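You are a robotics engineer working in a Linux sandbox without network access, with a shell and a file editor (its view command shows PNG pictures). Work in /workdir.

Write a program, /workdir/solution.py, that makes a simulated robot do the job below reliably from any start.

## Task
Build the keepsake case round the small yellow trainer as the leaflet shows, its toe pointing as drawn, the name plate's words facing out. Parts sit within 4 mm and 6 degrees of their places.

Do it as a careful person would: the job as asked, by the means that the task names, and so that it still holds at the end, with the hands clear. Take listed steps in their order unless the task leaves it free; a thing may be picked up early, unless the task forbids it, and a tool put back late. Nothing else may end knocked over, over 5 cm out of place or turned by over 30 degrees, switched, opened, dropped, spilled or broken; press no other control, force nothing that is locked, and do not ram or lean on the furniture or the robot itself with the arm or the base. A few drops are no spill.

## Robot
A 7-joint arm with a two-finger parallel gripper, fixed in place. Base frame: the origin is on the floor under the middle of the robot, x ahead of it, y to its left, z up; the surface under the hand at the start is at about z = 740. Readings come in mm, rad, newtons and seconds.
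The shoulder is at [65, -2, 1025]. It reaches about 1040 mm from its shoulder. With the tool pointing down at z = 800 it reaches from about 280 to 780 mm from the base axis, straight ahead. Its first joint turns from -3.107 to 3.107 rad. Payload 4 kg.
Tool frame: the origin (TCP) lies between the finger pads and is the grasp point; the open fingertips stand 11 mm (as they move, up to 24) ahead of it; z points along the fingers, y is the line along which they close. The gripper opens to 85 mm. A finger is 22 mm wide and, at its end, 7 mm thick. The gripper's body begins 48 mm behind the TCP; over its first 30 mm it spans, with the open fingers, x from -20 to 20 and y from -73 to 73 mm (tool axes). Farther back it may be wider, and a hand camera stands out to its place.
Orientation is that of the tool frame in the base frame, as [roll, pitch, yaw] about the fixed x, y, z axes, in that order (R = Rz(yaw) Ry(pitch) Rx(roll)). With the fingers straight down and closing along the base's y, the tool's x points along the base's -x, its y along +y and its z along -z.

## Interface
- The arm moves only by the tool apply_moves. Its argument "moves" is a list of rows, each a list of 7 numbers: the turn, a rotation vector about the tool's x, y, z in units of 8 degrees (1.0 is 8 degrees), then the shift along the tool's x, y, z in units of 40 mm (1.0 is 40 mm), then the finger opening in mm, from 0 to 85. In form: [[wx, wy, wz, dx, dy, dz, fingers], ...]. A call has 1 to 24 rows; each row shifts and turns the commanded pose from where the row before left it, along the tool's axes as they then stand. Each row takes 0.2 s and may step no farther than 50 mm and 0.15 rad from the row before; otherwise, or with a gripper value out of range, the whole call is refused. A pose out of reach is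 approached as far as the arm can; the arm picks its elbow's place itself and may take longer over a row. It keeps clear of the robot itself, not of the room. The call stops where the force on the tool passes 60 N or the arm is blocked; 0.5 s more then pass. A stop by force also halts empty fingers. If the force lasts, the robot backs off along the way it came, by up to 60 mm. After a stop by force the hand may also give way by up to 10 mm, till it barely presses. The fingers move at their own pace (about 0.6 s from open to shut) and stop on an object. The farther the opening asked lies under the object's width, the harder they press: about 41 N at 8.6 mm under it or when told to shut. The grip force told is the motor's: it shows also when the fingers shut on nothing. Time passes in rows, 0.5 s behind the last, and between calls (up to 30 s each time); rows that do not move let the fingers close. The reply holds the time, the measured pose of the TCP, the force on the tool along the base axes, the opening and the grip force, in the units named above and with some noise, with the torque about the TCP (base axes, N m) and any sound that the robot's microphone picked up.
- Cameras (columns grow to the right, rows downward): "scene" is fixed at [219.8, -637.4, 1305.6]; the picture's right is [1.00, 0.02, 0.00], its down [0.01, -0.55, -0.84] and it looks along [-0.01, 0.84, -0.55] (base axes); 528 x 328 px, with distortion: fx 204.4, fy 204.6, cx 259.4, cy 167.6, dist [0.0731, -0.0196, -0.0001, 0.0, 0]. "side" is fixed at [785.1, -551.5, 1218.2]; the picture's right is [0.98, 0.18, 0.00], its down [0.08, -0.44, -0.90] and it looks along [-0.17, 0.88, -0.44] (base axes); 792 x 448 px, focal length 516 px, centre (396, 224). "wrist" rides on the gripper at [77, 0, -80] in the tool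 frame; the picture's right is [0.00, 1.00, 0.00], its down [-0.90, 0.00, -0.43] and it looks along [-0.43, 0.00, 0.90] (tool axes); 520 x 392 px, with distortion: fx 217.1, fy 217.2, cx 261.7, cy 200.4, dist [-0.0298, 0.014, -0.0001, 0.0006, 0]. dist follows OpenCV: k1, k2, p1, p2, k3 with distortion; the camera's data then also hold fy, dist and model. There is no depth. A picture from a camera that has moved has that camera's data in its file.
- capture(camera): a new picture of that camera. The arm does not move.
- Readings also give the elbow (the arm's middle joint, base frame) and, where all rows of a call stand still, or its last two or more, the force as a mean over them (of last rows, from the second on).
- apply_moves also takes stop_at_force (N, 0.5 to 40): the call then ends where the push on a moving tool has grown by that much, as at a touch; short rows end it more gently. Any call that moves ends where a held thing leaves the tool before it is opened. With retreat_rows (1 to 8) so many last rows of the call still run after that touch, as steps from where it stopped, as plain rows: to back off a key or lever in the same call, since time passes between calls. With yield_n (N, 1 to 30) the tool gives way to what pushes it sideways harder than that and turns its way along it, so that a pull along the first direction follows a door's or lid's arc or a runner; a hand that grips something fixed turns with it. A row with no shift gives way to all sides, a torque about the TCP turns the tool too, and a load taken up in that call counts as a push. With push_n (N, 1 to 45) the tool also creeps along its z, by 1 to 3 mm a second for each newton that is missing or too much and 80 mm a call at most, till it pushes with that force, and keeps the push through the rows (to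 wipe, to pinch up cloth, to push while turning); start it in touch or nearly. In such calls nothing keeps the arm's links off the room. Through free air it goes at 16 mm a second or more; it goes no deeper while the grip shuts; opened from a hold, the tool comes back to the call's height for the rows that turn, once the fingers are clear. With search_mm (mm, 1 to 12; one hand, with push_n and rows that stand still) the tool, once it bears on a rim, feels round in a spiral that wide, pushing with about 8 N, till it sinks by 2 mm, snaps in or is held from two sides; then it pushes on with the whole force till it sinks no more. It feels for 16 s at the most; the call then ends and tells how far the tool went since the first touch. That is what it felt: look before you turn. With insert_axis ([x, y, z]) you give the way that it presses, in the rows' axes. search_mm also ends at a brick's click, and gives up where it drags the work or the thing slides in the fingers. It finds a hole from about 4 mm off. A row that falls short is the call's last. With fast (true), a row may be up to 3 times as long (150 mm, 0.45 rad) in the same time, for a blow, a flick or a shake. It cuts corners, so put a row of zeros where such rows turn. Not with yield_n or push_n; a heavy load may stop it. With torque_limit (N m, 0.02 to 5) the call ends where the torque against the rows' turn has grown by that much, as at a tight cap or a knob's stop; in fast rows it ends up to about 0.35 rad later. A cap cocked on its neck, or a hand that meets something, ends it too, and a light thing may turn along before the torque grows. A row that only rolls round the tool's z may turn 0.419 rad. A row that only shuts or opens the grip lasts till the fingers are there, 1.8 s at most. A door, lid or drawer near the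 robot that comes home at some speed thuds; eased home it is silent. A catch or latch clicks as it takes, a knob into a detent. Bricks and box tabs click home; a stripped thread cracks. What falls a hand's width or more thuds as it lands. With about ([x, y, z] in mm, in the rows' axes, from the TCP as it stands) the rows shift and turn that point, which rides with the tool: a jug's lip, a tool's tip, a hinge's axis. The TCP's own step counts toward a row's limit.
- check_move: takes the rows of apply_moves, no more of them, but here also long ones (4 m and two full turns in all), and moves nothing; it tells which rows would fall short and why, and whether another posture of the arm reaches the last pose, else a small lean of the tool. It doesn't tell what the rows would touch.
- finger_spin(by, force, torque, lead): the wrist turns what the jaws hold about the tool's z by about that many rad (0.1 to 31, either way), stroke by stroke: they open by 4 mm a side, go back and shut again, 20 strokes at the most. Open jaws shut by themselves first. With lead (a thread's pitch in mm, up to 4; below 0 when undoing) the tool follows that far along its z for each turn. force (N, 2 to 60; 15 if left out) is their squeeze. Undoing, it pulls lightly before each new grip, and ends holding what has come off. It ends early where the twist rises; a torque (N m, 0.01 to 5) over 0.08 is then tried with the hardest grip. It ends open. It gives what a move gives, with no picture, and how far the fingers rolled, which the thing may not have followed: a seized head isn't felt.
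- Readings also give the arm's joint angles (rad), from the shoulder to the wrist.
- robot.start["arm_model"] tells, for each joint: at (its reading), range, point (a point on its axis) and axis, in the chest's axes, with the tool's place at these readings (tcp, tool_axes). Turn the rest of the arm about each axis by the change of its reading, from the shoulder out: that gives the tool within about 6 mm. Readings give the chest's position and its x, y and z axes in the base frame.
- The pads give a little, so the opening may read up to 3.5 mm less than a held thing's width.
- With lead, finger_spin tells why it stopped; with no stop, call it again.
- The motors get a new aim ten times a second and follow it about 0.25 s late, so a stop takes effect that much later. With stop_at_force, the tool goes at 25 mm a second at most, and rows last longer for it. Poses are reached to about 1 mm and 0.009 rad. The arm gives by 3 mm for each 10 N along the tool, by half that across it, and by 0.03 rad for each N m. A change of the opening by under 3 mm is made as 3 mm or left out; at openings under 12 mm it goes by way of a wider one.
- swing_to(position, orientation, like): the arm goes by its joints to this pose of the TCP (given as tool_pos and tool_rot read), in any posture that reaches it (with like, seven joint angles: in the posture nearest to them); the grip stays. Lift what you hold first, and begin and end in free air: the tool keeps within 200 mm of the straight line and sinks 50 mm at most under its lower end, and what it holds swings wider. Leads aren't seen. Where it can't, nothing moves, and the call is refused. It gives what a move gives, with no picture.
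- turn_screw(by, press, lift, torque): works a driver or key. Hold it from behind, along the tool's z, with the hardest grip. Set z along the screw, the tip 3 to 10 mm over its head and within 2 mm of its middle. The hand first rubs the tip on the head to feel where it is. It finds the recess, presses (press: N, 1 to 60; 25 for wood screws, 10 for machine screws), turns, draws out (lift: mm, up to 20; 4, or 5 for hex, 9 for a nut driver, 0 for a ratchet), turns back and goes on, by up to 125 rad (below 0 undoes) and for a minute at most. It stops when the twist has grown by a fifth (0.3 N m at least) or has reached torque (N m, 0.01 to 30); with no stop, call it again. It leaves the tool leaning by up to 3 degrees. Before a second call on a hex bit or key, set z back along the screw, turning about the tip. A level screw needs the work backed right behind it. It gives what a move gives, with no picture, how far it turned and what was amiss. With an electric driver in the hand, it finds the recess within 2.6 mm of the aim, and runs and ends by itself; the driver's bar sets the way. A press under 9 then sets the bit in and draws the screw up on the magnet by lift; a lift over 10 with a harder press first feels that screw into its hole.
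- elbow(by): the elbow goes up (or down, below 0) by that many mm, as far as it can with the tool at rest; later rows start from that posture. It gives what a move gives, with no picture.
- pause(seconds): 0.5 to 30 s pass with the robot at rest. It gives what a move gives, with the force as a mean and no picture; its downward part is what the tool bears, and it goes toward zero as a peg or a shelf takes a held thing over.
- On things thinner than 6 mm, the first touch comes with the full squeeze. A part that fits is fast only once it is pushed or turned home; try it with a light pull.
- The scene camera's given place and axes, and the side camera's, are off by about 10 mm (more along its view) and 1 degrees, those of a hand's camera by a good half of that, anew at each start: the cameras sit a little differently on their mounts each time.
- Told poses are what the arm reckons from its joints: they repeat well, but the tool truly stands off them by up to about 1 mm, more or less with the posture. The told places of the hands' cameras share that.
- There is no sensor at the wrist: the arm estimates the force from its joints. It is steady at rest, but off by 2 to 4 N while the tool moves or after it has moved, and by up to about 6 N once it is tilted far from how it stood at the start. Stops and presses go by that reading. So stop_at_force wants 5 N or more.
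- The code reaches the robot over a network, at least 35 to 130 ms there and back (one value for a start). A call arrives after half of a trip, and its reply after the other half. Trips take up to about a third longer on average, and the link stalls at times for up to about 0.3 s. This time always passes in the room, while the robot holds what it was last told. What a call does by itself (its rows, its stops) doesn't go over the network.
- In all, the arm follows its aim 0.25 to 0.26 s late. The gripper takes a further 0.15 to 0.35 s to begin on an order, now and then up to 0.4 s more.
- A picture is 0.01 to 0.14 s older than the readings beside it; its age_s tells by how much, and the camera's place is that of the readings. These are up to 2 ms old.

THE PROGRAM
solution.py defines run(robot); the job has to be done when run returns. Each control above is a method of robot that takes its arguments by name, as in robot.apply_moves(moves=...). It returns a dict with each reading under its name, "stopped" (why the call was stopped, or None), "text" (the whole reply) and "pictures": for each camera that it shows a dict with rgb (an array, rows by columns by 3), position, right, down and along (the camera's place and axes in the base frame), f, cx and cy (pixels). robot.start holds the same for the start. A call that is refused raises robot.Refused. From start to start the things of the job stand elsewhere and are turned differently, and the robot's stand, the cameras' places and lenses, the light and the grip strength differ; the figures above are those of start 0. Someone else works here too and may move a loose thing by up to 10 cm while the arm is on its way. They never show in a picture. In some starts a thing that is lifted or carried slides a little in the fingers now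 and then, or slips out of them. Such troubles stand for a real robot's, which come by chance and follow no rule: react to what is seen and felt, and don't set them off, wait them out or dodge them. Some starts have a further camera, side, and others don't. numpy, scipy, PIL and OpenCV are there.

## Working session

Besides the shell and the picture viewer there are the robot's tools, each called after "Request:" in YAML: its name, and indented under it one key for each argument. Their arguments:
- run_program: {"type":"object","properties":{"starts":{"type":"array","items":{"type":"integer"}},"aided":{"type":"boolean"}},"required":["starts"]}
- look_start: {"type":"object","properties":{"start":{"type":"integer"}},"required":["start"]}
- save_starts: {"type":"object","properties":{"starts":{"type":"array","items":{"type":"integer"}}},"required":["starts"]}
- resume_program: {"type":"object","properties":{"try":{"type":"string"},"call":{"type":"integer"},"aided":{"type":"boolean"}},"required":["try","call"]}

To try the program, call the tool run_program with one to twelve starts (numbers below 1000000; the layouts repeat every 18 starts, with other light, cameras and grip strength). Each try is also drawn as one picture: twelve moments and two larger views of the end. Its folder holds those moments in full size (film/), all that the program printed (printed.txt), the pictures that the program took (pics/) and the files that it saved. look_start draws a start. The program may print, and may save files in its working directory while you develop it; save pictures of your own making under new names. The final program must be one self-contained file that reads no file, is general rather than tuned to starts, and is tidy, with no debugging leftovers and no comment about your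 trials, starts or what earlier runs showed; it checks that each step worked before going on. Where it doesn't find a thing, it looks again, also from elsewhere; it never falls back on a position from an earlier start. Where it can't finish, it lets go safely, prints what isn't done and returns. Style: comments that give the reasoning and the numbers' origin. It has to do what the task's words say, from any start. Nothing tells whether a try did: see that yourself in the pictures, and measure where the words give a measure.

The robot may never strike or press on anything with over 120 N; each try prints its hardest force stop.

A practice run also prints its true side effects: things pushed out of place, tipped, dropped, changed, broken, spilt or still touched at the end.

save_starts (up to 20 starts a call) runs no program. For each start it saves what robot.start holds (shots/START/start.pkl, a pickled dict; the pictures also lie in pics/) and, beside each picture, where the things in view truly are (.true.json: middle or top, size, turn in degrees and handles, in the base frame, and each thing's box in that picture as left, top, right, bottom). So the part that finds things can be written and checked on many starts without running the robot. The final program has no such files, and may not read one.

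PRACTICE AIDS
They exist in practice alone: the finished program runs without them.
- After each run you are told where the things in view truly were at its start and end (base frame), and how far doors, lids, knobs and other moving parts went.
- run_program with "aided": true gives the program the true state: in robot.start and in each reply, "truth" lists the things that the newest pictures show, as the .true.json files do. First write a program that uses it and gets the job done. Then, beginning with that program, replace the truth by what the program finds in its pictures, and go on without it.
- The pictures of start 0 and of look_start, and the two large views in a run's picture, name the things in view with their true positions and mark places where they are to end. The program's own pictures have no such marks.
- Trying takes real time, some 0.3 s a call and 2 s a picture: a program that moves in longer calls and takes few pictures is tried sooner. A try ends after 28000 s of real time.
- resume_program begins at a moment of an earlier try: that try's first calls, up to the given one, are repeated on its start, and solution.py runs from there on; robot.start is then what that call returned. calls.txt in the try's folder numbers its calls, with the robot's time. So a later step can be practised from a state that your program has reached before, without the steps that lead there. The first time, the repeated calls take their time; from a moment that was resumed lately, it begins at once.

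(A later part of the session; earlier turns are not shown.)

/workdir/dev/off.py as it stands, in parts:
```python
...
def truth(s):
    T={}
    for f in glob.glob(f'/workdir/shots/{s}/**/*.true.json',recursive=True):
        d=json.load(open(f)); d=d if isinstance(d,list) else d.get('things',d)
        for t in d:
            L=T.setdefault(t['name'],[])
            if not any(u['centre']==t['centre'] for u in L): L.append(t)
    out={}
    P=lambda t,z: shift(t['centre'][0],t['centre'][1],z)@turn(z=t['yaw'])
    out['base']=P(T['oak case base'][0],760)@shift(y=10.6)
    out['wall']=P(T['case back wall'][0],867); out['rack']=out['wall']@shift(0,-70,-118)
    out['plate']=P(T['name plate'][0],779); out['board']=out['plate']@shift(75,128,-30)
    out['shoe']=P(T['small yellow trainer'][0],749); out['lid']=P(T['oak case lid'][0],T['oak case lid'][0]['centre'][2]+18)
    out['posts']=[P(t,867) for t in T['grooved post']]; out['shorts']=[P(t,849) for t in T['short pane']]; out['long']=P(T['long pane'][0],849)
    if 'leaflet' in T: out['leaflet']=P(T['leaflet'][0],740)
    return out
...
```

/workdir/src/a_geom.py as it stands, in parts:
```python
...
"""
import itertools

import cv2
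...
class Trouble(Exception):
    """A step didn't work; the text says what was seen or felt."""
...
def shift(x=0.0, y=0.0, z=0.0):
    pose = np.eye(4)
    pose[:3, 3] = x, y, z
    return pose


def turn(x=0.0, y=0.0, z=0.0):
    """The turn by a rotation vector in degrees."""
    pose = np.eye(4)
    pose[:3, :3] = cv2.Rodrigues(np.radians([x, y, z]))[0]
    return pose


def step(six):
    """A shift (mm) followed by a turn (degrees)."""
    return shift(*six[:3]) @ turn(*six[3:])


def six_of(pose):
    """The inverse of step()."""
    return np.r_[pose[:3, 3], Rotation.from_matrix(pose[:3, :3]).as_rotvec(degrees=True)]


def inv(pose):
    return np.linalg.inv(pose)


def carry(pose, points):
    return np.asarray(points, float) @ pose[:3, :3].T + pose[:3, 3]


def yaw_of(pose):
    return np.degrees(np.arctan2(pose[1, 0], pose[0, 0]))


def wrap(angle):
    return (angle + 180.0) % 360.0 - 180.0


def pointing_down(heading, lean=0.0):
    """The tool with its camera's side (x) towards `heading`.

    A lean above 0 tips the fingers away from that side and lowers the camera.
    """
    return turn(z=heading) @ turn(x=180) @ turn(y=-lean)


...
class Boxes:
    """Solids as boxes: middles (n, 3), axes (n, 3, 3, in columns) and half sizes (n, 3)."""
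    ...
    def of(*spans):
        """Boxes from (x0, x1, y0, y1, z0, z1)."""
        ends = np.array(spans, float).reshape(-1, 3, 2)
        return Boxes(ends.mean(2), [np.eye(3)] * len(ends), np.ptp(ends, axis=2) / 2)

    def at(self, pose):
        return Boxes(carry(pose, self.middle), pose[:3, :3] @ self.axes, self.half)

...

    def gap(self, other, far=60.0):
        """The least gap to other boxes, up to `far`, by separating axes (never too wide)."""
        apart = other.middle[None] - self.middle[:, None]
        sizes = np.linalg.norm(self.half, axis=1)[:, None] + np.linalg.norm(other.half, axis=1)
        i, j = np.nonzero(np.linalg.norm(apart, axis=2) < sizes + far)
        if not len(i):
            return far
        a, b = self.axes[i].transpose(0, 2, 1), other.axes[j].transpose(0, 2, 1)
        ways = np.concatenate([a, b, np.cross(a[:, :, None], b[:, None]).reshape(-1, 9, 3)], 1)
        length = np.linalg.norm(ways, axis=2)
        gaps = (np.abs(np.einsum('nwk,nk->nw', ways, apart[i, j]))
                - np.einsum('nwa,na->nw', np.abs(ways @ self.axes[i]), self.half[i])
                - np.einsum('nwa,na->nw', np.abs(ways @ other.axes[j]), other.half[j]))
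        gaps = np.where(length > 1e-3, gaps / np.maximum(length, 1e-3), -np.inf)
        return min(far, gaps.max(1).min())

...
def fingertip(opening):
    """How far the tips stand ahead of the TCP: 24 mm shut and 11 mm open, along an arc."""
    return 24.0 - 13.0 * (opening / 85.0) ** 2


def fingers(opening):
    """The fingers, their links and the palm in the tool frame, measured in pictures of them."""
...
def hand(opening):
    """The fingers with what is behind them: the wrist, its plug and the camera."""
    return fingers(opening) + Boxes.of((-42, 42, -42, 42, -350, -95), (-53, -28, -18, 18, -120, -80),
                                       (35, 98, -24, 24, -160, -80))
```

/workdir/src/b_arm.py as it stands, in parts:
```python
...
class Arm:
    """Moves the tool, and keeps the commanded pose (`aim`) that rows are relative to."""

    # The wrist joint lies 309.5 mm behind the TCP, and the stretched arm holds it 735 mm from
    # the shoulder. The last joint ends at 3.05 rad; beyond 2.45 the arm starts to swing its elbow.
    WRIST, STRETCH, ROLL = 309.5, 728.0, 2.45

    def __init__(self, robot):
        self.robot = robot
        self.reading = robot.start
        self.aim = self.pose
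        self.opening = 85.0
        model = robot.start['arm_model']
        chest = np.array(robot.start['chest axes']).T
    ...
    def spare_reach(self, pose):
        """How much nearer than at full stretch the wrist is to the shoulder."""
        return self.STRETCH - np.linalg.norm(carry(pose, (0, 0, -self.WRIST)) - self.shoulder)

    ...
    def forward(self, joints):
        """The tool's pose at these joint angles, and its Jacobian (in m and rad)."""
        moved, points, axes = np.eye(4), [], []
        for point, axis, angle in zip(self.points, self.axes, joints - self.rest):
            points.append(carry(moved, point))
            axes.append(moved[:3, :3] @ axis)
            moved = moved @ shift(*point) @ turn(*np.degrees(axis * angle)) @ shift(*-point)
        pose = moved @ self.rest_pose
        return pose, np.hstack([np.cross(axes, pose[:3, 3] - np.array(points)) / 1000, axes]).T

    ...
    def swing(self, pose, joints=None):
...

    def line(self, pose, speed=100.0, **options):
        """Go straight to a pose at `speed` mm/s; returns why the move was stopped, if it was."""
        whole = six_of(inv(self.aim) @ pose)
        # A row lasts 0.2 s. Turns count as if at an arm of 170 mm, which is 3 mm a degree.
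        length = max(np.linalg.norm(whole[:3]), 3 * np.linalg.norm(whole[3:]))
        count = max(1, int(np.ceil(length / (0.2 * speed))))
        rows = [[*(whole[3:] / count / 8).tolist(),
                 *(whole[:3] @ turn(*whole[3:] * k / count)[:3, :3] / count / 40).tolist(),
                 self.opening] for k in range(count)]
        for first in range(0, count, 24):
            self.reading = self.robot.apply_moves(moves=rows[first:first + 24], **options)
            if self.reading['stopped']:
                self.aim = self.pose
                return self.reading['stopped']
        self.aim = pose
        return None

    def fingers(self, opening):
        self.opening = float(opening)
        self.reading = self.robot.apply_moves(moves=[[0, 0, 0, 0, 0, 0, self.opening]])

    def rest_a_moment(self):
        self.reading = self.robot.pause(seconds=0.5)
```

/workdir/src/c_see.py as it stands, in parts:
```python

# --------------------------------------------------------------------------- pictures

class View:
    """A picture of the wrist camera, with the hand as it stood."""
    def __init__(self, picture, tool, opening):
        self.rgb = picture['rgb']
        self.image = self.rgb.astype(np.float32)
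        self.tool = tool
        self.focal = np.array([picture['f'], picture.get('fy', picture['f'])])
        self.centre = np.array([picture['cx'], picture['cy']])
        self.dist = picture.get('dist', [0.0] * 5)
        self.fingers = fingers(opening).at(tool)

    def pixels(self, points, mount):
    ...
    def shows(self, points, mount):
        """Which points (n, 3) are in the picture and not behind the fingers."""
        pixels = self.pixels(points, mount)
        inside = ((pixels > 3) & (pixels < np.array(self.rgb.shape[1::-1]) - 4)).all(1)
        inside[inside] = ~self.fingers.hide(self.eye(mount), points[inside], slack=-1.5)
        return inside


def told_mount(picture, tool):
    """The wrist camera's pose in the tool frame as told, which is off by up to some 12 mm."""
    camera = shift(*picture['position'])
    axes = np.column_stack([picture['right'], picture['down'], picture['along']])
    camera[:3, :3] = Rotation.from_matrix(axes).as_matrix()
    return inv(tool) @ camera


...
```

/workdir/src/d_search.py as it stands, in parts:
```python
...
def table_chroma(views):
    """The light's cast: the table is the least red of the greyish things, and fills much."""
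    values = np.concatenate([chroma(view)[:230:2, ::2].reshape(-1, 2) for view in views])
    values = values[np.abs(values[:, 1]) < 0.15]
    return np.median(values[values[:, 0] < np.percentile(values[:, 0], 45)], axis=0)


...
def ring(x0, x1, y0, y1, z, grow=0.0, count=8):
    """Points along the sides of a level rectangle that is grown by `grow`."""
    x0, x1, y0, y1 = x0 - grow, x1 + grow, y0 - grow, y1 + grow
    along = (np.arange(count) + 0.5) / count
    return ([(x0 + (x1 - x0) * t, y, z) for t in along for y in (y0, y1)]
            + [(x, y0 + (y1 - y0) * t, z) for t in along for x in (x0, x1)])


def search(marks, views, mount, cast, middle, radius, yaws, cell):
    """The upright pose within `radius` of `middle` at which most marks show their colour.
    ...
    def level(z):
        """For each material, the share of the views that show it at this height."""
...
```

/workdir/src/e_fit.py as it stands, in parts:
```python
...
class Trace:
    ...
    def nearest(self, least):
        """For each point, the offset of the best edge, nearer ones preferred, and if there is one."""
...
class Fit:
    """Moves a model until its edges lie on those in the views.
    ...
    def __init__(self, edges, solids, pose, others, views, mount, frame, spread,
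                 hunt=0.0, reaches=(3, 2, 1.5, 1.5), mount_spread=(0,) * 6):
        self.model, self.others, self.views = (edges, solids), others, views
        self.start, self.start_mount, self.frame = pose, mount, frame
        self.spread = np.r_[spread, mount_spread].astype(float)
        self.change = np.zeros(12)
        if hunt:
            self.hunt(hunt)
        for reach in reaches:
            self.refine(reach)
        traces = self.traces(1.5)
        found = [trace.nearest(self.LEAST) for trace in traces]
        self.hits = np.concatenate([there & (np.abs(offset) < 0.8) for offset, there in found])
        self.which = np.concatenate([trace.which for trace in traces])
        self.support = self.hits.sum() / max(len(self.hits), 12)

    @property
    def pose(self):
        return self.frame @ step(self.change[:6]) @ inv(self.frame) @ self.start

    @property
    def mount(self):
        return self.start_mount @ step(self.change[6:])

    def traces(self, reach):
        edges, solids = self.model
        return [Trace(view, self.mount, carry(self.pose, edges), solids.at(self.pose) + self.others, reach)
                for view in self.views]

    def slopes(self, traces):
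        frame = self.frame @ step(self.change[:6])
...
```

View /workdir/pics/m.png

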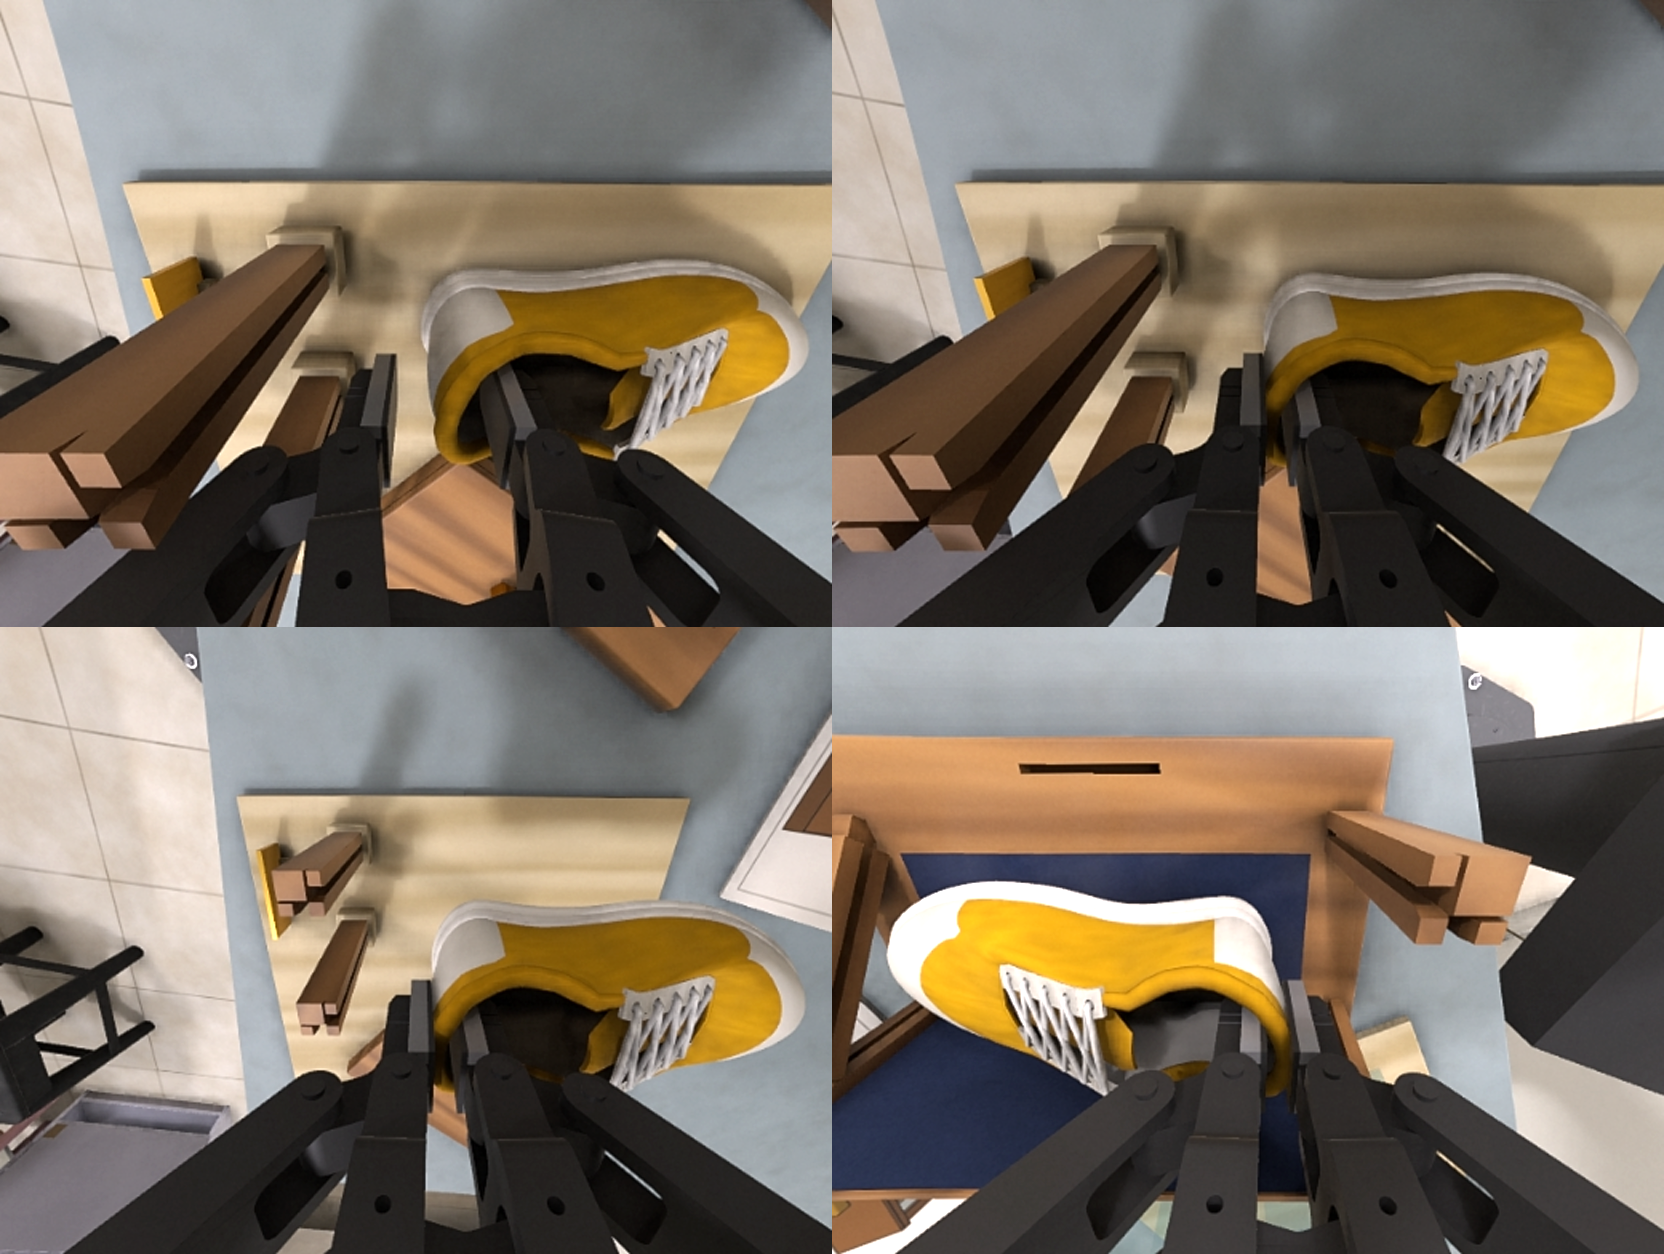

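```bash
cd /workdir && python3 - <<'E'
import re
p='src/a_geom.py'; s=open(p).read()
s=s.replace('''    def gap(self, other, far=60.0):''','''    @property
    def heights(self):
        """The lowest and the highest z."""
        reach = (np.abs(self.axes[:, 2]) * self.half).sum(1)
        return (self.middle[:, 2] - reach).min(), (self.middle[:, 2] + reach).max()

    def gap(self, other, far=60.0):''')
s=s.replace('''import itertools
''','''import copy
import itertools
''')
open(p,'w').write(s)

p='src/b_arm.py'; s=open(p).read()
a=s.index('    def line(self'); b=s.index('    def fingers(self')
s=s[:a]+'''    def line(self, *poses, speed=100.0, **options):
        """Go straight from pose to pose at `speed` mm/s; returns why it was stopped, if it was."""
        rows, aims = [], [self.aim]
        for pose in poses:
            whole = six_of(inv(aims[-1]) @ pose)
            # A row lasts 0.2 s. Turns count as if at an arm of 170 mm, which is 3 mm a degree.
            length = max(np.linalg.norm(whole[:3]), 3 * np.linalg.norm(whole[3:]))
            count, start = max(1, int(np.ceil(length / (0.2 * speed)))), aims[-1]
            for k in range(1, count + 1):
                aims.append(start @ step(whole * k / count))
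                row = six_of(inv(aims[-2]) @ aims[-1])
                rows.append([*(row[3:] / 8).tolist(), *(row[:3] / 40).tolist(), self.opening])
        for first in range(0, len(rows), 24):
            self.reading = self.robot.apply_moves(moves=rows[first:first + 24], **options)
            if self.reading['stopped']:
                # After a stop the robot aims at the point of the way that the tool has come to.
                way = [start @ step(share * six_of(inv(start) @ end))
                       for start, end in zip(aims, aims[1:]) for share in np.arange(0, 1, 0.05)]
                self.aim = min(way, key=lambda aim, at=self.pose: np.linalg.norm(aim[:3, 3] - at[:3, 3]))
                return self.reading['stopped']
        self.aim = aims[-1]
        return None

'''+s[b:]
s=s.replace('''        """How much nearer than at full stretch the wrist is to the shoulder."""
        return self.STRETCH - np.linalg.norm(carry(pose, (0, 0, -self.WRIST)) - self.shoulder)''','''        """How far the wrist could still go towards the shoulder or away from it."""
        distance = np.linalg.norm(carry(pose, (0, 0, -self.WRIST)) - self.shoulder)
        return min(self.STRETCH - distance, distance - self.FOLD)''')
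s=s.replace('''    # The wrist joint lies 309.5 mm behind the TCP, and the stretched arm holds it 735 mm from
    # the shoulder. The last joint ends at 3.05 rad; beyond 2.45 the arm starts to swing its elbow.
    WRIST, STRETCH, ROLL = 309.5, 728.0, 2.45''','''    # The wrist joint lies 309.5 mm behind the TCP. The arm holds it 265 (folded) to 735 mm
    # (stretched) from the shoulder. The last joint ends at 3.05 rad; beyond 2.45 the arm starts
    # to swing its elbow.
    WRIST, FOLD, STRETCH, ROLL = 309.5, 272.0, 728.0, 2.45''')
open(p,'w').write(s)

p='src/c_see.py'; s=open(p).read()
s=s.replace('''        self.fingers = fingers(opening).at(tool)
''','''        self.in_front = fingers(opening).at(tool)

    def behind(self, solids):
        """The same view, knowing of more that is in the way."""
        view = copy.copy(self)
        view.in_front = self.in_front + solids
        return view
''').replace('self.fingers.hide','self.in_front.hide')
open(p,'w').write(s)

p='src/e_fit.py'; s=open(p).read()
s=s.replace('''        traces = self.traces(1.5)
        found = [trace.nearest(self.LEAST) for trace in traces]
        self.hits = np.concatenate([there & (np.abs(offset) < 0.8) for offset, there in found])
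        self.which = np.concatenate([trace.which for trace in traces])
        self.support = self.hits.sum() / max(len(self.hits), 12)
''','''        traces = self.traces(1.5)
        found = [trace.nearest(self.LEAST) for trace in traces]
        self.hits = np.concatenate([there & (np.abs(offset) < 0.8) for offset, there in found])
        self.which = np.concatenate([trace.which for trace in traces])
        self.support = self.hits.sum() / max(len(self.hits), 12)
        # A model that is off along its length still finds its long edges, so the edges of each
        # direction have to be found as well.
        ways = np.abs(edges[:, 1] - edges[:, 0]).argmax(1)[self.which]
        self.weakest = min([self.support] + [self.hits[ways == way].mean()
                                             for way in range(3) if (ways == way).sum() >= 10])
''')
open(p,'w').write(s)
E
cat > src/f_things.py <<'E'

# --------------------------------------------------------------------------- the kit

def path(*points):
    """The edges from point to point."""
    return np.array(list(zip(points, points[1:])), float)


def outline(x0, x1, y0, y1, z):
    return path((x0, y0, z), (x1, y0, z), (x1, y1, z), (x0, y1, z), (x0, y0, z))


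def uprights(spots, z0, z1):
    return np.array([((x, y, z0), (x, y, z1)) for x, y in spots], float)


def box_edges(x0, x1, y0, y1, z0, z1):
    return np.concatenate([outline(x0, x1, y0, y1, z1), outline(x0, x1, y0, y1, z0),
                           uprights(itertools.product((x0, x1), (y0, y1)), z0, z1)])


class Shape:
    """What a thing looks like and what room it takes, in its own frame.

    `spread` is how far it usually stands from where it is expected (a step() about its foot),
    `enough` the share of its edges that shows it to be there, `marks` as for search().
    """

    def __init__(self, edges, solids, spread, enough=0.55, marks=None, glass=False):
        self.edges, self.solids = np.concatenate(edges), solids
        self.spread, self.enough, self.marks, self.glass = spread, enough, marks, glass
        self.foot = shift(z=solids.heights[0])


# All sizes were measured in wrist pictures of the kit. The case's frame has its origin in the
# middle of the felt on the base's top, the plate's slot towards -y. A part's is in its top.
TABLE, TRAY, FLOOR = 740.0, 749.0, 760.0   # heights of the table, both trays and the base's top
FELT, RIM, LID_TOP = (-98, 98, -40, 40), (-129.7, 129.7, -87.8, 66.5), (-128, 128, -65, 65)
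POST_HEIGHT, PEG = 102.0, 13.0
NOT_OAK = 'table white pine felt yellow'

BASE = Shape(
    [outline(*FELT, 1.3), outline(-30.5, 30.5, -78.1, -74.4, 0), outline(*RIM, 0)]
    + [outline(x - 4.8, x + 4.8, y - 4.8, y + 4.8, 0) for x in (-113, 113) for y in (-50, 50)],
    Boxes.of((*RIM, -20, 0)), (1.5, 1.5, 0.4, 0, 0, 0.5),
    marks=[('felt', ring(*FELT, 0, -6)), ('oak', ring(*FELT, 0, 6)),
           ('oak', ring(*RIM, 0, -6)), (NOT_OAK, ring(*RIM, -20, 8))])

# A post has grooves in its +x and +y faces, 3.8 mm wide with a mouth of 6.6 mm at the top.
GROOVES = np.concatenate([path((-3.3, 9, 0), (-3.3, 3, 0), (3.3, 3, 0), (3.3, 9, 0)),
                          path((9, -3.3, 0), (3, -3.3, 0), (3, 3.3, 0), (9, 3.3, 0)),
                          uprights([(-1.9, 9), (1.9, 9), (9, -1.9), (9, 1.9)], -POST_HEIGHT, -10)])
POST = Shape(
    [GROOVES, path((-3.3, 9, 0), (-9, 9, 0), (-9, -9, 0), (9, -9, 0), (9, -3.3, 0)),
     path((3.3, 9, 0), (9, 9, 0), (9, 3.3, 0)), box_edges(-9, 9, -9, 9, -POST_HEIGHT, 0)[4:]],
    Boxes.of((-9, 9, -9, 9, -POST_HEIGHT, 0), (-4.5, 4.5, -4.5, 4.5, -POST_HEIGHT - PEG, -POST_HEIGHT)),
    (1.5, 1.5, 0.5, 0, 0, 1.5))

# The back wall is a 4 mm board between two such posts, its felt and grooves towards -y.
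WALL_ENDS = shift(x=-113) @ turn(z=-90), shift(x=113) @ turn(z=180)
WALL_BOARD = (-104, 104, -2, 2, -POST_HEIGHT, -2)
WALL = Shape(
    [box_edges(*WALL_BOARD)[:8:2]] + [carry(end, POST.edges) for end in WALL_ENDS],
    Boxes.of(WALL_BOARD) + POST.solids.at(WALL_ENDS[0]) + POST.solids.at(WALL_ENDS[1]),
    (1.5, 1.5, 0.5, 0, 0, 0.5))


def slab(length, height, **more):
    """A 3 mm sheet on its edge; between the rails of its holder it leans by 2 degrees or so."""
    span = (-length / 2, length / 2, -1.5, 1.5, -height, 0)
    return Shape([box_edges(*span)], Boxes.of(span), (2, 1, 0.3, 1.5, 0, 0.5), **more)


SHORT_PANE, LONG_PANE = slab(90, 100, enough=0.45, glass=True), slab(216, 100, enough=0.45, glass=True)
PLATE = slab(60, 30)

# The lid may lie with one side on the board, tilted by some 4 degrees.
LID = Shape(
    [outline(*LID_TOP, -20), box_edges(-30, 30, -7, 7, -20, 0)],
    Boxes.of((*LID_TOP, -36, -20), (-30, 30, -7, 7, -20, 0)), (2, 2, 2, 2, 2, 1),
    marks=[('oak', ring(*LID_TOP, -20, -7)), ('oak', ring(*LID_TOP, -20, -35)),
           (NOT_OAK, ring(*LID_TOP, -20, 14))])

# The trainer's origin is under the middle of its sole, its toe towards +x. Its edges are the seams
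# between yellow and white: the toe cap, the sole's sides, the eyelet strips and the heel patch.
TRAINER = Shape(
    [path((41, 19, 33.5), (50, 11, 34), (56, 2, 34.5), (57.5, -4, 34.5), (56, -11, 34.5),
          (50, -18, 34), (41, -24, 33.5)),
     path((-54, 22, 20), (-30, 21, 19), (-10, 22, 16), (10, 25, 14), (28, 27, 13), (45, 23, 12)),
     path((-54, -22, 20), (-30, -19, 19), (-5, -21, 15.5), (15, -26, 14), (32, -29, 13), (46, -27.5, 12))]
    + [path((-22, 13 * side, 65), (-21, 20.5 * side, 64), (0, 19.5 * side, 53), (16, 18.5 * side, 44.5),
            (22, 16 * side, 41), (23, 8 * side, 41)) for side in (-1, 1)]
    + [path((-56.5, 22 * side, 22), (-56.5, 22 * side, 47)) for side in (-1, 1)],
    Boxes.of((-80, -22, -19, 19, 0, 62), (-22, 10, -18, 18, 0, 44), (10, 70, -20, 15, 0, 30)),
    (2, 2, 0.4, 0, 0, 1.5),
    marks=[('yellow', [(x, y, 36) for x in (-40, -20, 0, 20) for y in (-23, 23)] + [(34, y, 36) for y in (-14, 0, 14)]),
           ('white', [(68, y, 26) for y in (-12, 0, 12)] + [(76, 0, 26)]),
           ('white pine', [(x, 0, 52) for x in (-10, 0, 10)]),
           ('pine table oak felt', ring(-84, 84, -32, 32, 26, 14, 4))])

# The rack holds the wall and the panes, the board the posts and the plate; the trainer stands on it.
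RACK_TOP, BOARD_TOP = (-145, 145, -100, 100), (-135, 135, -150, 150)
RACK = Shape(
    [outline(*RACK_TOP, 0)],
    Boxes.of((*RACK_TOP, -9, 0), *[(x - 13, x + 13, 57, 83, 0, 16) for x in (-113, 113)],
             *[(x - half, x + half, y + 2 * side, y + 8 * side, 0, 18)
               for x, y, half in ((0, 0, 70), (-70, -70, 30), (70, -70, 30)) for side in (-1, 1)]),
    (2, 2, 0.3, 0, 0, 0.7),
    marks=[('pine white', ring(*RACK_TOP, 0, -7)), ('pine white', ring(*RACK_TOP, 0, -50)),
           ('table white oak', ring(*RACK_TOP, 0, 7))])
BOARD = Shape(
    [outline(*BOARD_TOP, 0)],
    Boxes.of((*BOARD_TOP, -9, 0), *[(x - 13, x + 13, -88, -62, 0, 16) for x in (-105, -45)],
             *[(-95, -55, -128 + 2 * side, -128 + 8 * side, 0, 9) for side in (-1, 1)]),
    (2, 2, 0.3, 0, 0, 0.7),
    marks=[('pine oak', ring(*BOARD_TOP, 0, -7)), ('pine', ring(*BOARD_TOP, 0, -25)),
           ('table white oak', ring(*BOARD_TOP, 0, 7))])

# The leaflet's origin is the middle of its foot; it leans back (+y) by 25 degrees.
LEAFLET = Shape(
    [carry(turn(x=-25), path((-210, 0, 292), (-210, 0, 0), (210, 0, 0), (210, 0, 292)))],
    Boxes.of((-212, 212, -3, 6, 0, 295)).at(turn(x=-25)), (3, 3, 0, 0, 0, 1), enough=0.0,
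    marks=[('white', [(x, 3, 6) for x in range(-200, 201, 25)]),
           ('table pine oak', [(x, -10, 6) for x in range(-200, 201, 25)]),
           ('white', [(x, 0.466 * z, z) for x in (-200, 200) for z in (30, 70)]),
           ('table pine oak', [(x, 0.466 * z, z) for x in (-224, 224) for z in (30, 70)])])


class Thing:
    """A thing and where it is: `local` is its pose on its `bearer`, which it moves with.

    A thing that stands by itself has no bearer; `level` is the height of its origin then.
    """

    def __init__(self, name, shape, level=None, marks=()):
        self.name, self.shape, self.level, self.marks = name, shape, level, list(marks)
        self.bearer = self.local = None

    @property
    def pose(self):
        return self.local if self.bearer is None else self.bearer.pose @ self.local

    def put(self, pose, bearer=None):
        self.bearer, self.local = bearer, pose if bearer is None else inv(bearer.pose) @ pose


class Part(Thing):
    """A thing that goes into the case.

    `holder` and `home` say where the kit keeps it. `places` are the poses in the case that are
    equally right, `entry` is how deep it goes in, `width` what the fingers close on.
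    """

    def __init__(self, name, shape, places, entry, width, grips, holder=None, home=None, level=None):
        super().__init__(name, shape, level)
        self.places, self.entry, self.width, self.grips = places, entry, width, grips
        self.holder, self.home = holder, home


class Grip:
    """The tool's pose on a part, for a point of the part that is to lie 11 mm behind the tips."""

    def __init__(self, point, heading, lean, width, cost, slope=0.0):
        self.width, self.cost = width, cost
        self.pose = (shift(*point) @ turn(y=slope) @ pointing_down(heading, lean)
                     @ shift(z=11 - fingertip(width)))
        self.opening = min(width + 22, 78)


def edge_grips(width, offsets):
    """From above, 25 mm down a top edge. Upright and central is best: the part can't swing then."""
    return [Grip((x, 0, -25), heading, lean, width, abs(lean) / 10 + abs(x) / 15)
            for x in offsets for heading in (0, 180) for lean in range(-40, 21, 10)]


POST_GRIPS = [Grip((0, 0, -22), heading, lean, 18, abs(lean) / 10)
              for heading in (0, 90, 180, 270) for lean in range(-40, 21, 10)]
# The case leaves no room to take the trainer by its sides, so the heel's wall is pinched. That
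# wall is 7 mm thick and slopes by 7 degrees; with the pads along it, the trainer hangs level.
TRAINER_GRIPS = [Grip((-76.5, 0, 55), heading, lean, 7, abs(lean) / 8, slope=7)
                 for heading in (90, 270) for lean in range(-30, 21, 10)]
# The slot is 25 mm from the long pane, too near for the fingers' links: the plate goes by its ends.
PLATE_GRIPS = [Grip((0, y, -5), heading, lean, 60, abs(lean) / 15 + abs(y) / 6)
               for y in (0, -4) for heading in (90, 270) for lean in range(-25, 26, 5)]
# The lid's handle is taken across or by its ends, whichever lets the tool lean out to reach it.
LID_GRIPS = [Grip((0, 0, -3 - 3 * (abs(lean) < 25)), heading, lean, width, abs(lean) / 15 + width / 60)
             for heading, width in ((0, 14), (90, 60), (180, 14), (270, 60)) for lean in range(-50, 21, 10)]


def kit():
    """The base, the trays and the leaflet; and the parts in the leaflet's order."""
    base, leaflet = Thing('base', BASE, FLOOR), Thing('leaflet', LEAFLET, TABLE)
    # What stands on a tray at the start tells which way round it is.
    rack = Thing('rack', RACK, TRAY, [('oak felt', [(x, 70, 70) for x in range(-113, 114, 28)])])
    board = Thing('board', BOARD, TRAY, [('oak', [(x, -75, z) for x in (-105, -45) for z in (50, 90)])])

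    def either_way(pose):
        return [pose, pose @ turn(z=180)]

    def pane(name, shape, place, home):
        return Part(name, shape, either_way(place), POST_HEIGHT, 3, edge_grips(3, (0, -15, 15)), rack, home)

    def post(name, place, x):
        return Part(name, POST, [place], PEG, 18, POST_GRIPS, board, shift(x, -75, 118))

    parts = [
        Part('back wall', WALL, [shift(0, 50, POST_HEIGHT)], PEG, 4, edge_grips(4, (0, -15, 15)),
             rack, shift(0, 70, 118)),
        post('left post', shift(-113, -50, POST_HEIGHT), -105),
        post('right post', shift(113, -50, POST_HEIGHT) @ turn(z=90), -45),
        Part('trainer', TRAINER, [shift(0.7, 0.7, 1)], 0, 7, TRAINER_GRIPS, level=TRAY),
        pane('left pane', SHORT_PANE, shift(-113, 0, 100) @ turn(z=90), shift(-70, -70, 100)),
        pane('right pane', SHORT_PANE, shift(113, 0, 100) @ turn(z=90), shift(70, -70, 100)),
        pane('long pane', LONG_PANE, shift(0, -50, 100), shift(0, 0, 100)),
        Part('name plate', PLATE, [shift(0, -76.25, 22)], 8, 60, PLATE_GRIPS, board, shift(-75, -128, 30)),
        Part('lid', LID, either_way(shift(z=128)), 10, 14, LID_GRIPS, level=TRAY + 36)]
    return [base, rack, board, leaflet], parts
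E
cat > src/g_bench.py <<'E'

# --------------------------------------------------------------------------- getting about

class Bench:
    """The arm among the things: what it sees of them, and the ways that keep clear of them."""

    TOP = Boxes.of((-1500, 1500, -1500, 1500, TABLE - 50, TABLE))

    def __init__(self, robot):
        self.robot, self.arm = robot, Arm(robot)
        self.mount = told_mount(robot.start['pictures']['wrist'], self.arm.pose)
        self.cast = None
        others, self.parts = kit()
        self.base, self.rack, self.board, self.leaflet = others
        self.things = others + self.parts

    @property
    def held(self):
        return next((part for part in self.parts if part.bearer is self.arm), None)

    def solids(self, but=(), opaque=False):
        """The boxes of all that is known and not in the hand."""
        return sum((thing.shape.solids.at(thing.pose) for thing in self.things
                    if thing.local is not None and thing.bearer is not self.arm and thing not in but
                    and not (opaque and thing.shape.glass)), Boxes())

    def load(self):
        """The hand with what it holds, in the tool frame."""
        held = self.held
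        return hand(self.arm.gap) + (held.shape.solids.at(held.local) if held else Boxes())

    @property
    def safe(self):
        """The height above which only the leaflet is in the way, wherever things are moved to."""
        return max([TRAY + 118] + [part.pose[2, 3] for part in self.parts if part.bearer is self.base]) + 25

    # ---- ways

    def column(self, pose, load, height):
        """Poses up from `pose` till `load` is above `height`; they bend in where the reach ends."""
        poses, rise = [pose], height - load.at(pose).heights[0]
        count = max(0, int(np.ceil(rise / 25)))
        inward = turn(z=self.arm.bearing(pose[:3, 3]))[:3, 0] * -3
        for _ in range(count):
            pose = shift(z=rise / count) @ pose
            while self.arm.spare_reach(pose) < min(8, self.arm.spare_reach(shift(*inward) @ pose)):
                pose = shift(*inward) @ pose
            poses.append(pose)
        return poses

    def swing_room(self, postures, load):
        """The least gap on a swing by the joints through these postures."""
        solids = self.solids() + self.TOP
        return min(load.at(self.arm.forward(joints)[0]).gap(solids)
                   for one, two in zip(postures, postures[1:])
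                   for joints in np.linspace(one, two, 3 + int(np.abs(two - one).max() / 0.06)))

    def travel(self, goal):
        """Straight up, over everything and straight down to `goal`, feeling for a touch there."""
        load = self.load()
        self.checked(self.arm.line(*self.column(self.arm.aim, load, self.safe + 10)[1:]))
        down = self.column(goal, load, self.safe + 10)[::-1]
        ends = [self.arm.aim, down[0]]
        postures = [np.array(self.arm.reading['joint angles']), self.arm.posture(down[0])]
        # A swing bulges and sags; if the plain one comes near anything, go higher and further in.
        routes = []
        for rise, inward in ((0, 0), (40, 40), (80, 100), (140, 180)):
            stops = [shift(*turn(z=self.arm.bearing(end[:3, 3]))[:2, 0] * -min(
                inward, np.linalg.norm(end[:2, 3]) - 400), rise) @ end for end in ends if rise]
            joints = [self.arm.posture(stop) for stop in stops] + postures[1:]
            routes.append((self.swing_room(postures[:1] + joints, load), stops + ends[1:], joints))
            if routes[-1][0] >= min([22] + [load.at(end).gap(self.solids()) - 4 for end in ends]):
                break
        room, stops, joints = max(routes, key=lambda route: route[0])
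        if room < 4:
            raise Trouble('there is no clear way for the hand')
        for stop, posture in zip(stops, joints):
            self.checked(self.arm.swing(stop, posture))
        self.checked(self.arm.line(*down[1:], stop_at_force=10))

    def checked(self, stopped):
        """For a move through what should be free air."""
        held = self.held
        if held and self.arm.gap < held.grip.width - 2.5:
            held.put(held.pose)
            raise Trouble(f'the {held.name} slipped out of the fingers')
        if stopped:
            raise Trouble(f'the arm was stopped on its way ({stopped})')

    # ---- pictures

    def shoot(self):
        """A picture at rest, as it may be 0.14 s older than the arm's reading."""
        self.arm.rest_a_moment()
        return View(self.robot.capture(camera='wrist')['pictures']['wrist'], self.arm.pose, self.arm.gap)

    def past_the_load(self, view):
        held = self.held
        return view.behind(held.shape.solids.at(held.pose)) if held and not held.shape.glass else view

    def look_at(self, point, headings, lean=0.0, higher=0.0):
        """A view of a point from over everything, from the nearest pose to those asked for."""
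        load, solids, options = self.load(), self.solids(), []
        for heading, aside, out, more in itertools.product(
                headings, (0, -25, 25, -50, 50), (0, 15, 30, 45, 60), (0, 40, 80)):
            pose = pointing_down(heading + aside, lean - out)
            # The fingers fill the picture's lower part; the rest is centred 10 degrees off the tool's z.
            sight = pose[:3, :3] @ (-0.17, 0, 0.985)
            pose[:3, 3] = point - pose[:3, :3] @ self.mount[:3, 3]
            back = (self.safe + 10 + higher + more - load.at(pose).heights[0]) / -sight[2]
            pose[:3, 3] -= back * sight
            roll = abs(self.arm.roll(pose))
            if self.arm.spare_reach(pose) > 10 and roll < 140 and 0 < back < 700:
                options.append((abs(aside) / 25 + out / 15 + more / 40 + roll / 200, pose))
        for _, pose in sorted(options, key=lambda option: option[0]):
            if load.at(pose).gap(solids) > 25:
                self.travel(pose)
                return self.past_the_load(self.shoot())
        raise Trouble('there is no place to look from')

    def look_round(self, point, higher=0.0):
        """Two views of a point, from sides at right angles."""
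        return [self.look_at(point, [self.arm.bearing(point) + side], higher=higher) for side in (-45, 45)]

    # ---- finding things

    def fit(self, thing, views, pose=None, hunt=3.0, **options):
        pose, shape = thing.pose if pose is None else pose, thing.shape
        options.setdefault('spread', shape.spread)
        fit = Fit(shape.edges, shape.solids, pose, self.solids([thing], opaque=True), views, self.mount,
                  pose @ shape.foot, hunt=hunt, **options)
        fit.good = fit.support >= shape.enough and fit.weakest >= 0.6 * shape.enough
        return fit

    def spot(self, thing, views, middle, radius, marks=()):
        """A loose thing's rough pose by its colours, and how well they agree."""
        marks, middle = thing.shape.marks + list(marks), np.r_[middle[:2], thing.level]
        pose, _ = search(marks, views, self.mount, self.cast, middle, radius, range(0, 360, 5), 5)
        return search(marks, views, self.mount, self.cast, pose[:3, 3], 16, yaw_of(pose) + np.arange(-6, 7), 2)

    def settle(self, thing, views, pose):
        """The best fit near a rough pose; the trainer and the base look much alike either way round."""
        poses = [pose] + {TRAINER: [pose @ turn(z=180)],
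                          BASE: [pose @ turn(z=180)]}.get(thing.shape, [])
        fits = [self.fit(thing, views, self.fit(thing, views, pose, hunt=5).pose) for pose in poses]
        return max(fits, key=lambda fit: fit.support)

    def survey(self):
        """Find everything: first from high up, then, with the camera's mount known, exactly."""
        loose = [thing for thing in self.things if thing.level]
        views = []
        # A view takes in some 100 degrees; the later rounds look further out and from elsewhere.
        for bearings, radius in (((70, 45, 20, -5), 400), ((95, -30, -55), 400), ((-15, 10, 35, 60), 500)):
            for bearing in bearings:
                self.travel(turn(z=bearing) @ shift(radius, 0, 1130) @ pointing_down(0, -35))
                views.append(self.shoot())
            self.cast = table_chroma(views)
            middle = np.mean([view.tool[:2, 3] for view in views], axis=0) * 1.6
            found = {thing: self.spot(thing, views, middle, 560, thing.marks) for thing in loose}
            missing = [thing.name for thing in loose if found[thing][1] < 0.6]
            note('survey', {t.name: (six_of(p)[[0, 1, 5]].round(), round(float(s), 2)) for t, (p, s) in found.items()})
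            if not missing:
                break
        else:
            raise Trouble(f'not found: {", ".join(missing)}')
        for thing in loose:
            thing.put(found[thing][0])
        for part in self.parts:
            if part.holder:
                part.put(part.holder.pose @ part.home, part.holder)
        views += self.calibrate(views)
        for thing in loose[1:]:
            fit = self.settle(thing, views, self.spot(thing, views, thing.pose[:3, 3], 40, thing.marks)[0])
            note('settled', thing, fit)
            thing.put(fit.pose)

    def calibrate(self, far_views):
        """Measure the base and the camera's mount together, from four sides; returns those views.

        Turned about the base, an error of the mount moves round with the hand, and so shows.
        """
        point = self.base.pose[:3, 3]
        views = [self.look_at(point, [self.arm.bearing(point) + side]) for side in (-130, -45, 45, 130)]
        free = dict(spread=(10, 10, 0, 0, 0, 3), mount_spread=(6, 6, 6, 0.7, 0.7, 0.7))
        others = self.solids([self.base], opaque=True)
        # The felt comes first, as its bold outline can be caught from far off.
        felt = Fit(BASE.edges[:4], BASE.solids, self.base.pose, others, views + far_views, self.mount,
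                   self.base.pose, reaches=(24, 16, 10, 6, 3), **free)
        fit = max((Fit(BASE.edges, BASE.solids, pose, others, views + far_views, felt.mount, pose, **free)
                   for pose in (felt.pose, felt.pose @ turn(z=180))), key=lambda fit: fit.support)
        note('calibrated', self.base, fit, six_of(inv(self.mount) @ fit.mount))
        if fit.support < 0.8:
            raise Trouble('the views of the base do not agree')
        self.mount = fit.mount
        self.base.put(fit.pose)
        return views

    def find_again(self, thing):
        """Look for a loose thing that isn't where it was; it may have been moved by 100 mm."""
        point = thing.pose[:3, 3]
        views = []
        for higher, radius in ((80, 140), (180, 300)):
            views += self.look_round(point, higher)
            pose, _ = self.spot(thing, views, point, radius)
            if thing.shape in (RACK, BOARD) and abs(wrap(yaw_of(pose) - yaw_of(thing.pose))) > 90:
                pose = pose @ turn(z=180)
            fit = self.settle(thing, views, pose)
            note('found again', thing, fit)
            if fit.good:
                return thing.put(fit.pose)
        raise Trouble(f'the {thing.name} is not to be found')
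E
cat > src/h_job.py <<'E'

# --------------------------------------------------------------------------- the job

class Job(Bench):
    """Takes each part from where it stands to its place in the case."""

    LIFT = 28.0   # out of a holder, whose rails are 18 mm high, with room to spare
    HOVER = 12.0  # over the point where a part begins to go in

    # ---- choosing a grip

    def strain(self, pose, rise):
        """A cost for working at `pose` and up to `rise` above it, by the arm's limits alone."""
        spare = min(self.arm.spare_reach(pose), self.arm.spare_reach(shift(z=rise) @ pose))
        roll = abs(self.arm.roll(pose))
        if spare < 0 or roll > 168 or roll > 155 and spare < 40:
            return np.inf
        return max(0, 30 - spare) / 8 + max(0, roll - 125) / 12 + roll / 300

    def options(self, part, case):
        """The grips and places that the arm can reach with the case at `case`, the best first."""
        options = []
        for grip in [part.grip] if part is self.held else part.grips:
            cost = grip.cost + (0 if part is self.held else self.strain(part.pose @ grip.pose, self.LIFT))
            options += [(cost + self.strain(case @ place @ grip.pose, part.entry + self.HOVER), grip, place)
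                        for place in part.places if cost < np.inf]
        return sorted((option for option in options if option[0] < np.inf), key=lambda option: option[0])

    def plan(self, part):
        """Choose a grip and a place, minding the room round the hand at both ends."""
        solids, best = self.solids([part]) + self.TOP, (np.inf, None, None)
        for cost, grip, place in self.options(part, self.base.pose):
            if cost >= best[0]:
                break
            shape = hand(grip.opening) + fingers(grip.width)
            ends = [self.base.pose @ place] + ([] if part is self.held else [part.pose])
            room = min(shape.at(pose).gap(solids, 15) for end in ends
                       for pose in self.column(end @ grip.pose, shape, self.safe))
            if room > 1.5:
                best = min(best, (cost + 12 / room, grip, place), key=lambda option: option[0])
        if best[1] is None:
            raise Trouble(f'no grip on the {part.name} is both within reach and clear')
        part.grip, part.place = best[1:]
        note('plan', part, round(best[0], 1), six_of(part.grip.pose))

    def handy_case(self):
        """Where the base has to be for all its places to be within reach: as near as may be."""
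        case = self.base.pose
        outward = turn(z=self.arm.bearing(case[:3, 3]))[:3, :3]
        solids = self.solids([self.base] + [part for part in self.parts if part.bearer is self.base])
        moves = sorted(itertools.product(range(-100, 41, 5), range(-40, 41, 10), range(-40, 41, 4)),
                       key=lambda move: max(np.hypot(*move[:2]) / 50, abs(move[2]) / 30)
                       + 0.01 * np.abs(move).sum() / 10)
        parts = [part for part in self.parts if part.bearer is not self.base and part is not self.held]
        for ahead, left, yaw in moves:
            way = [shift(*outward @ (ahead * share, left * share, 0)) @ case @ turn(z=yaw * share)
                   for share in (1, 0.5)]
            hard = next((part for part in parts
                         if not any(cost < 8 for cost, _, _ in self.options(part, way[0])[:1])), None)
            if hard:
                parts.sort(key=lambda part: part is not hard)
            elif not (ahead or left or yaw) or min(BASE.solids.at(pose).gap(solids) for pose in way) > 6:
                return way[0]
        return case

    # ---- taking

    def locate(self, part):
        """Measure a part from its side; returns the views."""
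        for _ in range(3):
            yaw = yaw_of(part.pose)
            middle = part.pose[:3, 3] - (0, 0, 30 * (part.shape is not TRAINER))
            sides = [yaw - 90, yaw + 90] if part.holder else [yaw + side for side in (0, 90, 180, 270)]
            views = [self.look_at(middle, sides)]
            fit = self.fit(part, views)
            note('located', part, fit)
            if fit.good:
                part.put(fit.pose, part.bearer)
                return views
            self.find_again(part.holder or part)
        raise Trouble(f'the {part.name} is not where the kit keeps it')

    def upright(self, part):
        """A part's pose once the pads have squared it: a leaning sheet stands up on its foot."""
        if part.shape is LID:
            return part.pose
        foot = part.pose @ part.shape.foot
        return shift(*foot[:3, 3]) @ turn(z=yaw_of(foot)) @ inv(part.shape.foot)

    def pick(self, part):
        arm = self.arm
        views = self.locate(part)
        self.plan(part)
        grip = part.grip
        arm.fingers(grip.opening)
        above = shift(z=15 + part.shape.solids.at(part.pose).heights[1]
                      - fingers(grip.opening).at(part.pose @ grip.pose).heights[0])
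        self.travel(self.column(self.upright(part) @ grip.pose, hand(grip.opening),
                                15 + 11 * (part.shape is TRAINER) + part.shape.solids.at(part.pose).heights[1])[-1])
        view = self.shoot()
        fit = self.fit(part, views + [view], hunt=0)
        near = self.fit(part, [view], fit.pose, hunt=0)
        note('before the grip', part, fit, near)
        if not fit.good or near.support < 0.7 * part.shape.enough:
            raise Trouble(f'the {part.name} is no longer where it was seen')
        part.put(fit.pose, part.bearer)
        goal = self.upright(part) @ grip.pose
        self.checked(arm.line(*self.column(goal, hand(grip.opening), self.load().at(arm.aim).heights[0])[::-1],
                              speed=40, stop_at_force=8))
        arm.fingers(max(0, grip.width - 15))
        arm.rest_a_moment()
        if not -3.5 < arm.gap - grip.width < 2:
            arm.fingers(grip.opening)
            raise Trouble(f'the fingers shut to {arm.gap} mm on the {part.name}')
        # The pads centre the part and square it; only in their plane does it stay as it stood.
        off = six_of(inv(arm.pose) @ self.upright(part) @ grip.pose) * (1, 0, 1, 0, 1, 0)
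        part.put(arm.pose @ step(off) @ inv(grip.pose), arm)
        note('gripped', part, off, self.in_hand(part, self.shoot()))
        self.checked(arm.line(shift(z=self.LIFT) @ arm.aim, speed=30))

    # ---- placing

    def in_hand(self, part, view):
        """Fit a held part: it can slide and turn in the plane of the pads."""
        frame = view.tool @ shift(z=fingertip(part.grip.width) - 11)
        return Fit(part.shape.edges, part.shape.solids, view.tool @ part.local, Boxes(), [view], self.mount,
                   frame, (2, 0.3, 2, 0.3, 2, 0.3), hunt=3)

    def goal(self, part, rise=0.0):
        """The tool's pose that holds a part `rise` over its place."""
        return shift(z=rise) @ self.base.pose @ part.place @ inv(part.local)

    def height(self, part):
        """How far a part is above its place."""
        return part.pose[2, 3] - (self.base.pose @ part.place)[2, 3]

    def measure_case(self, views):
        fit = self.fit(self.base, views)
        note('case', self.base, fit)
        if fit.good:
            self.base.put(shift(*fit.pose[:2, 3], FLOOR) @ turn(z=yaw_of(fit.pose)))
        return fit.good

    def hover(self, part):
        """Bring a part over its place, and see there that the case and the part are as believed."""
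        for _ in range(3):
            self.travel(self.goal(part, part.entry + self.HOVER))
            view = self.shoot()
            self.checked(None)
            note('in hand', part, self.in_hand(part, view))
            if self.measure_case([self.past_the_load(view)]) or part.shape is LID:
                return
            self.find_again(self.base)
            self.plan(part)
        raise Trouble('the case is not seen from over its place')

    def insert(self, part):
        """Lower a part till it is home; where it lands on a rim, try again a little to the side."""
        arm = self.arm
        nudges = [(0, 0)] + [turn(z=angle)[:2, 0] * radius for radius, count in ((1.3, 6), (2.6, 10))
                             for angle in np.arange(count) * 360 / count]
        for nudge in nudges:
            aside = shift(*nudge)
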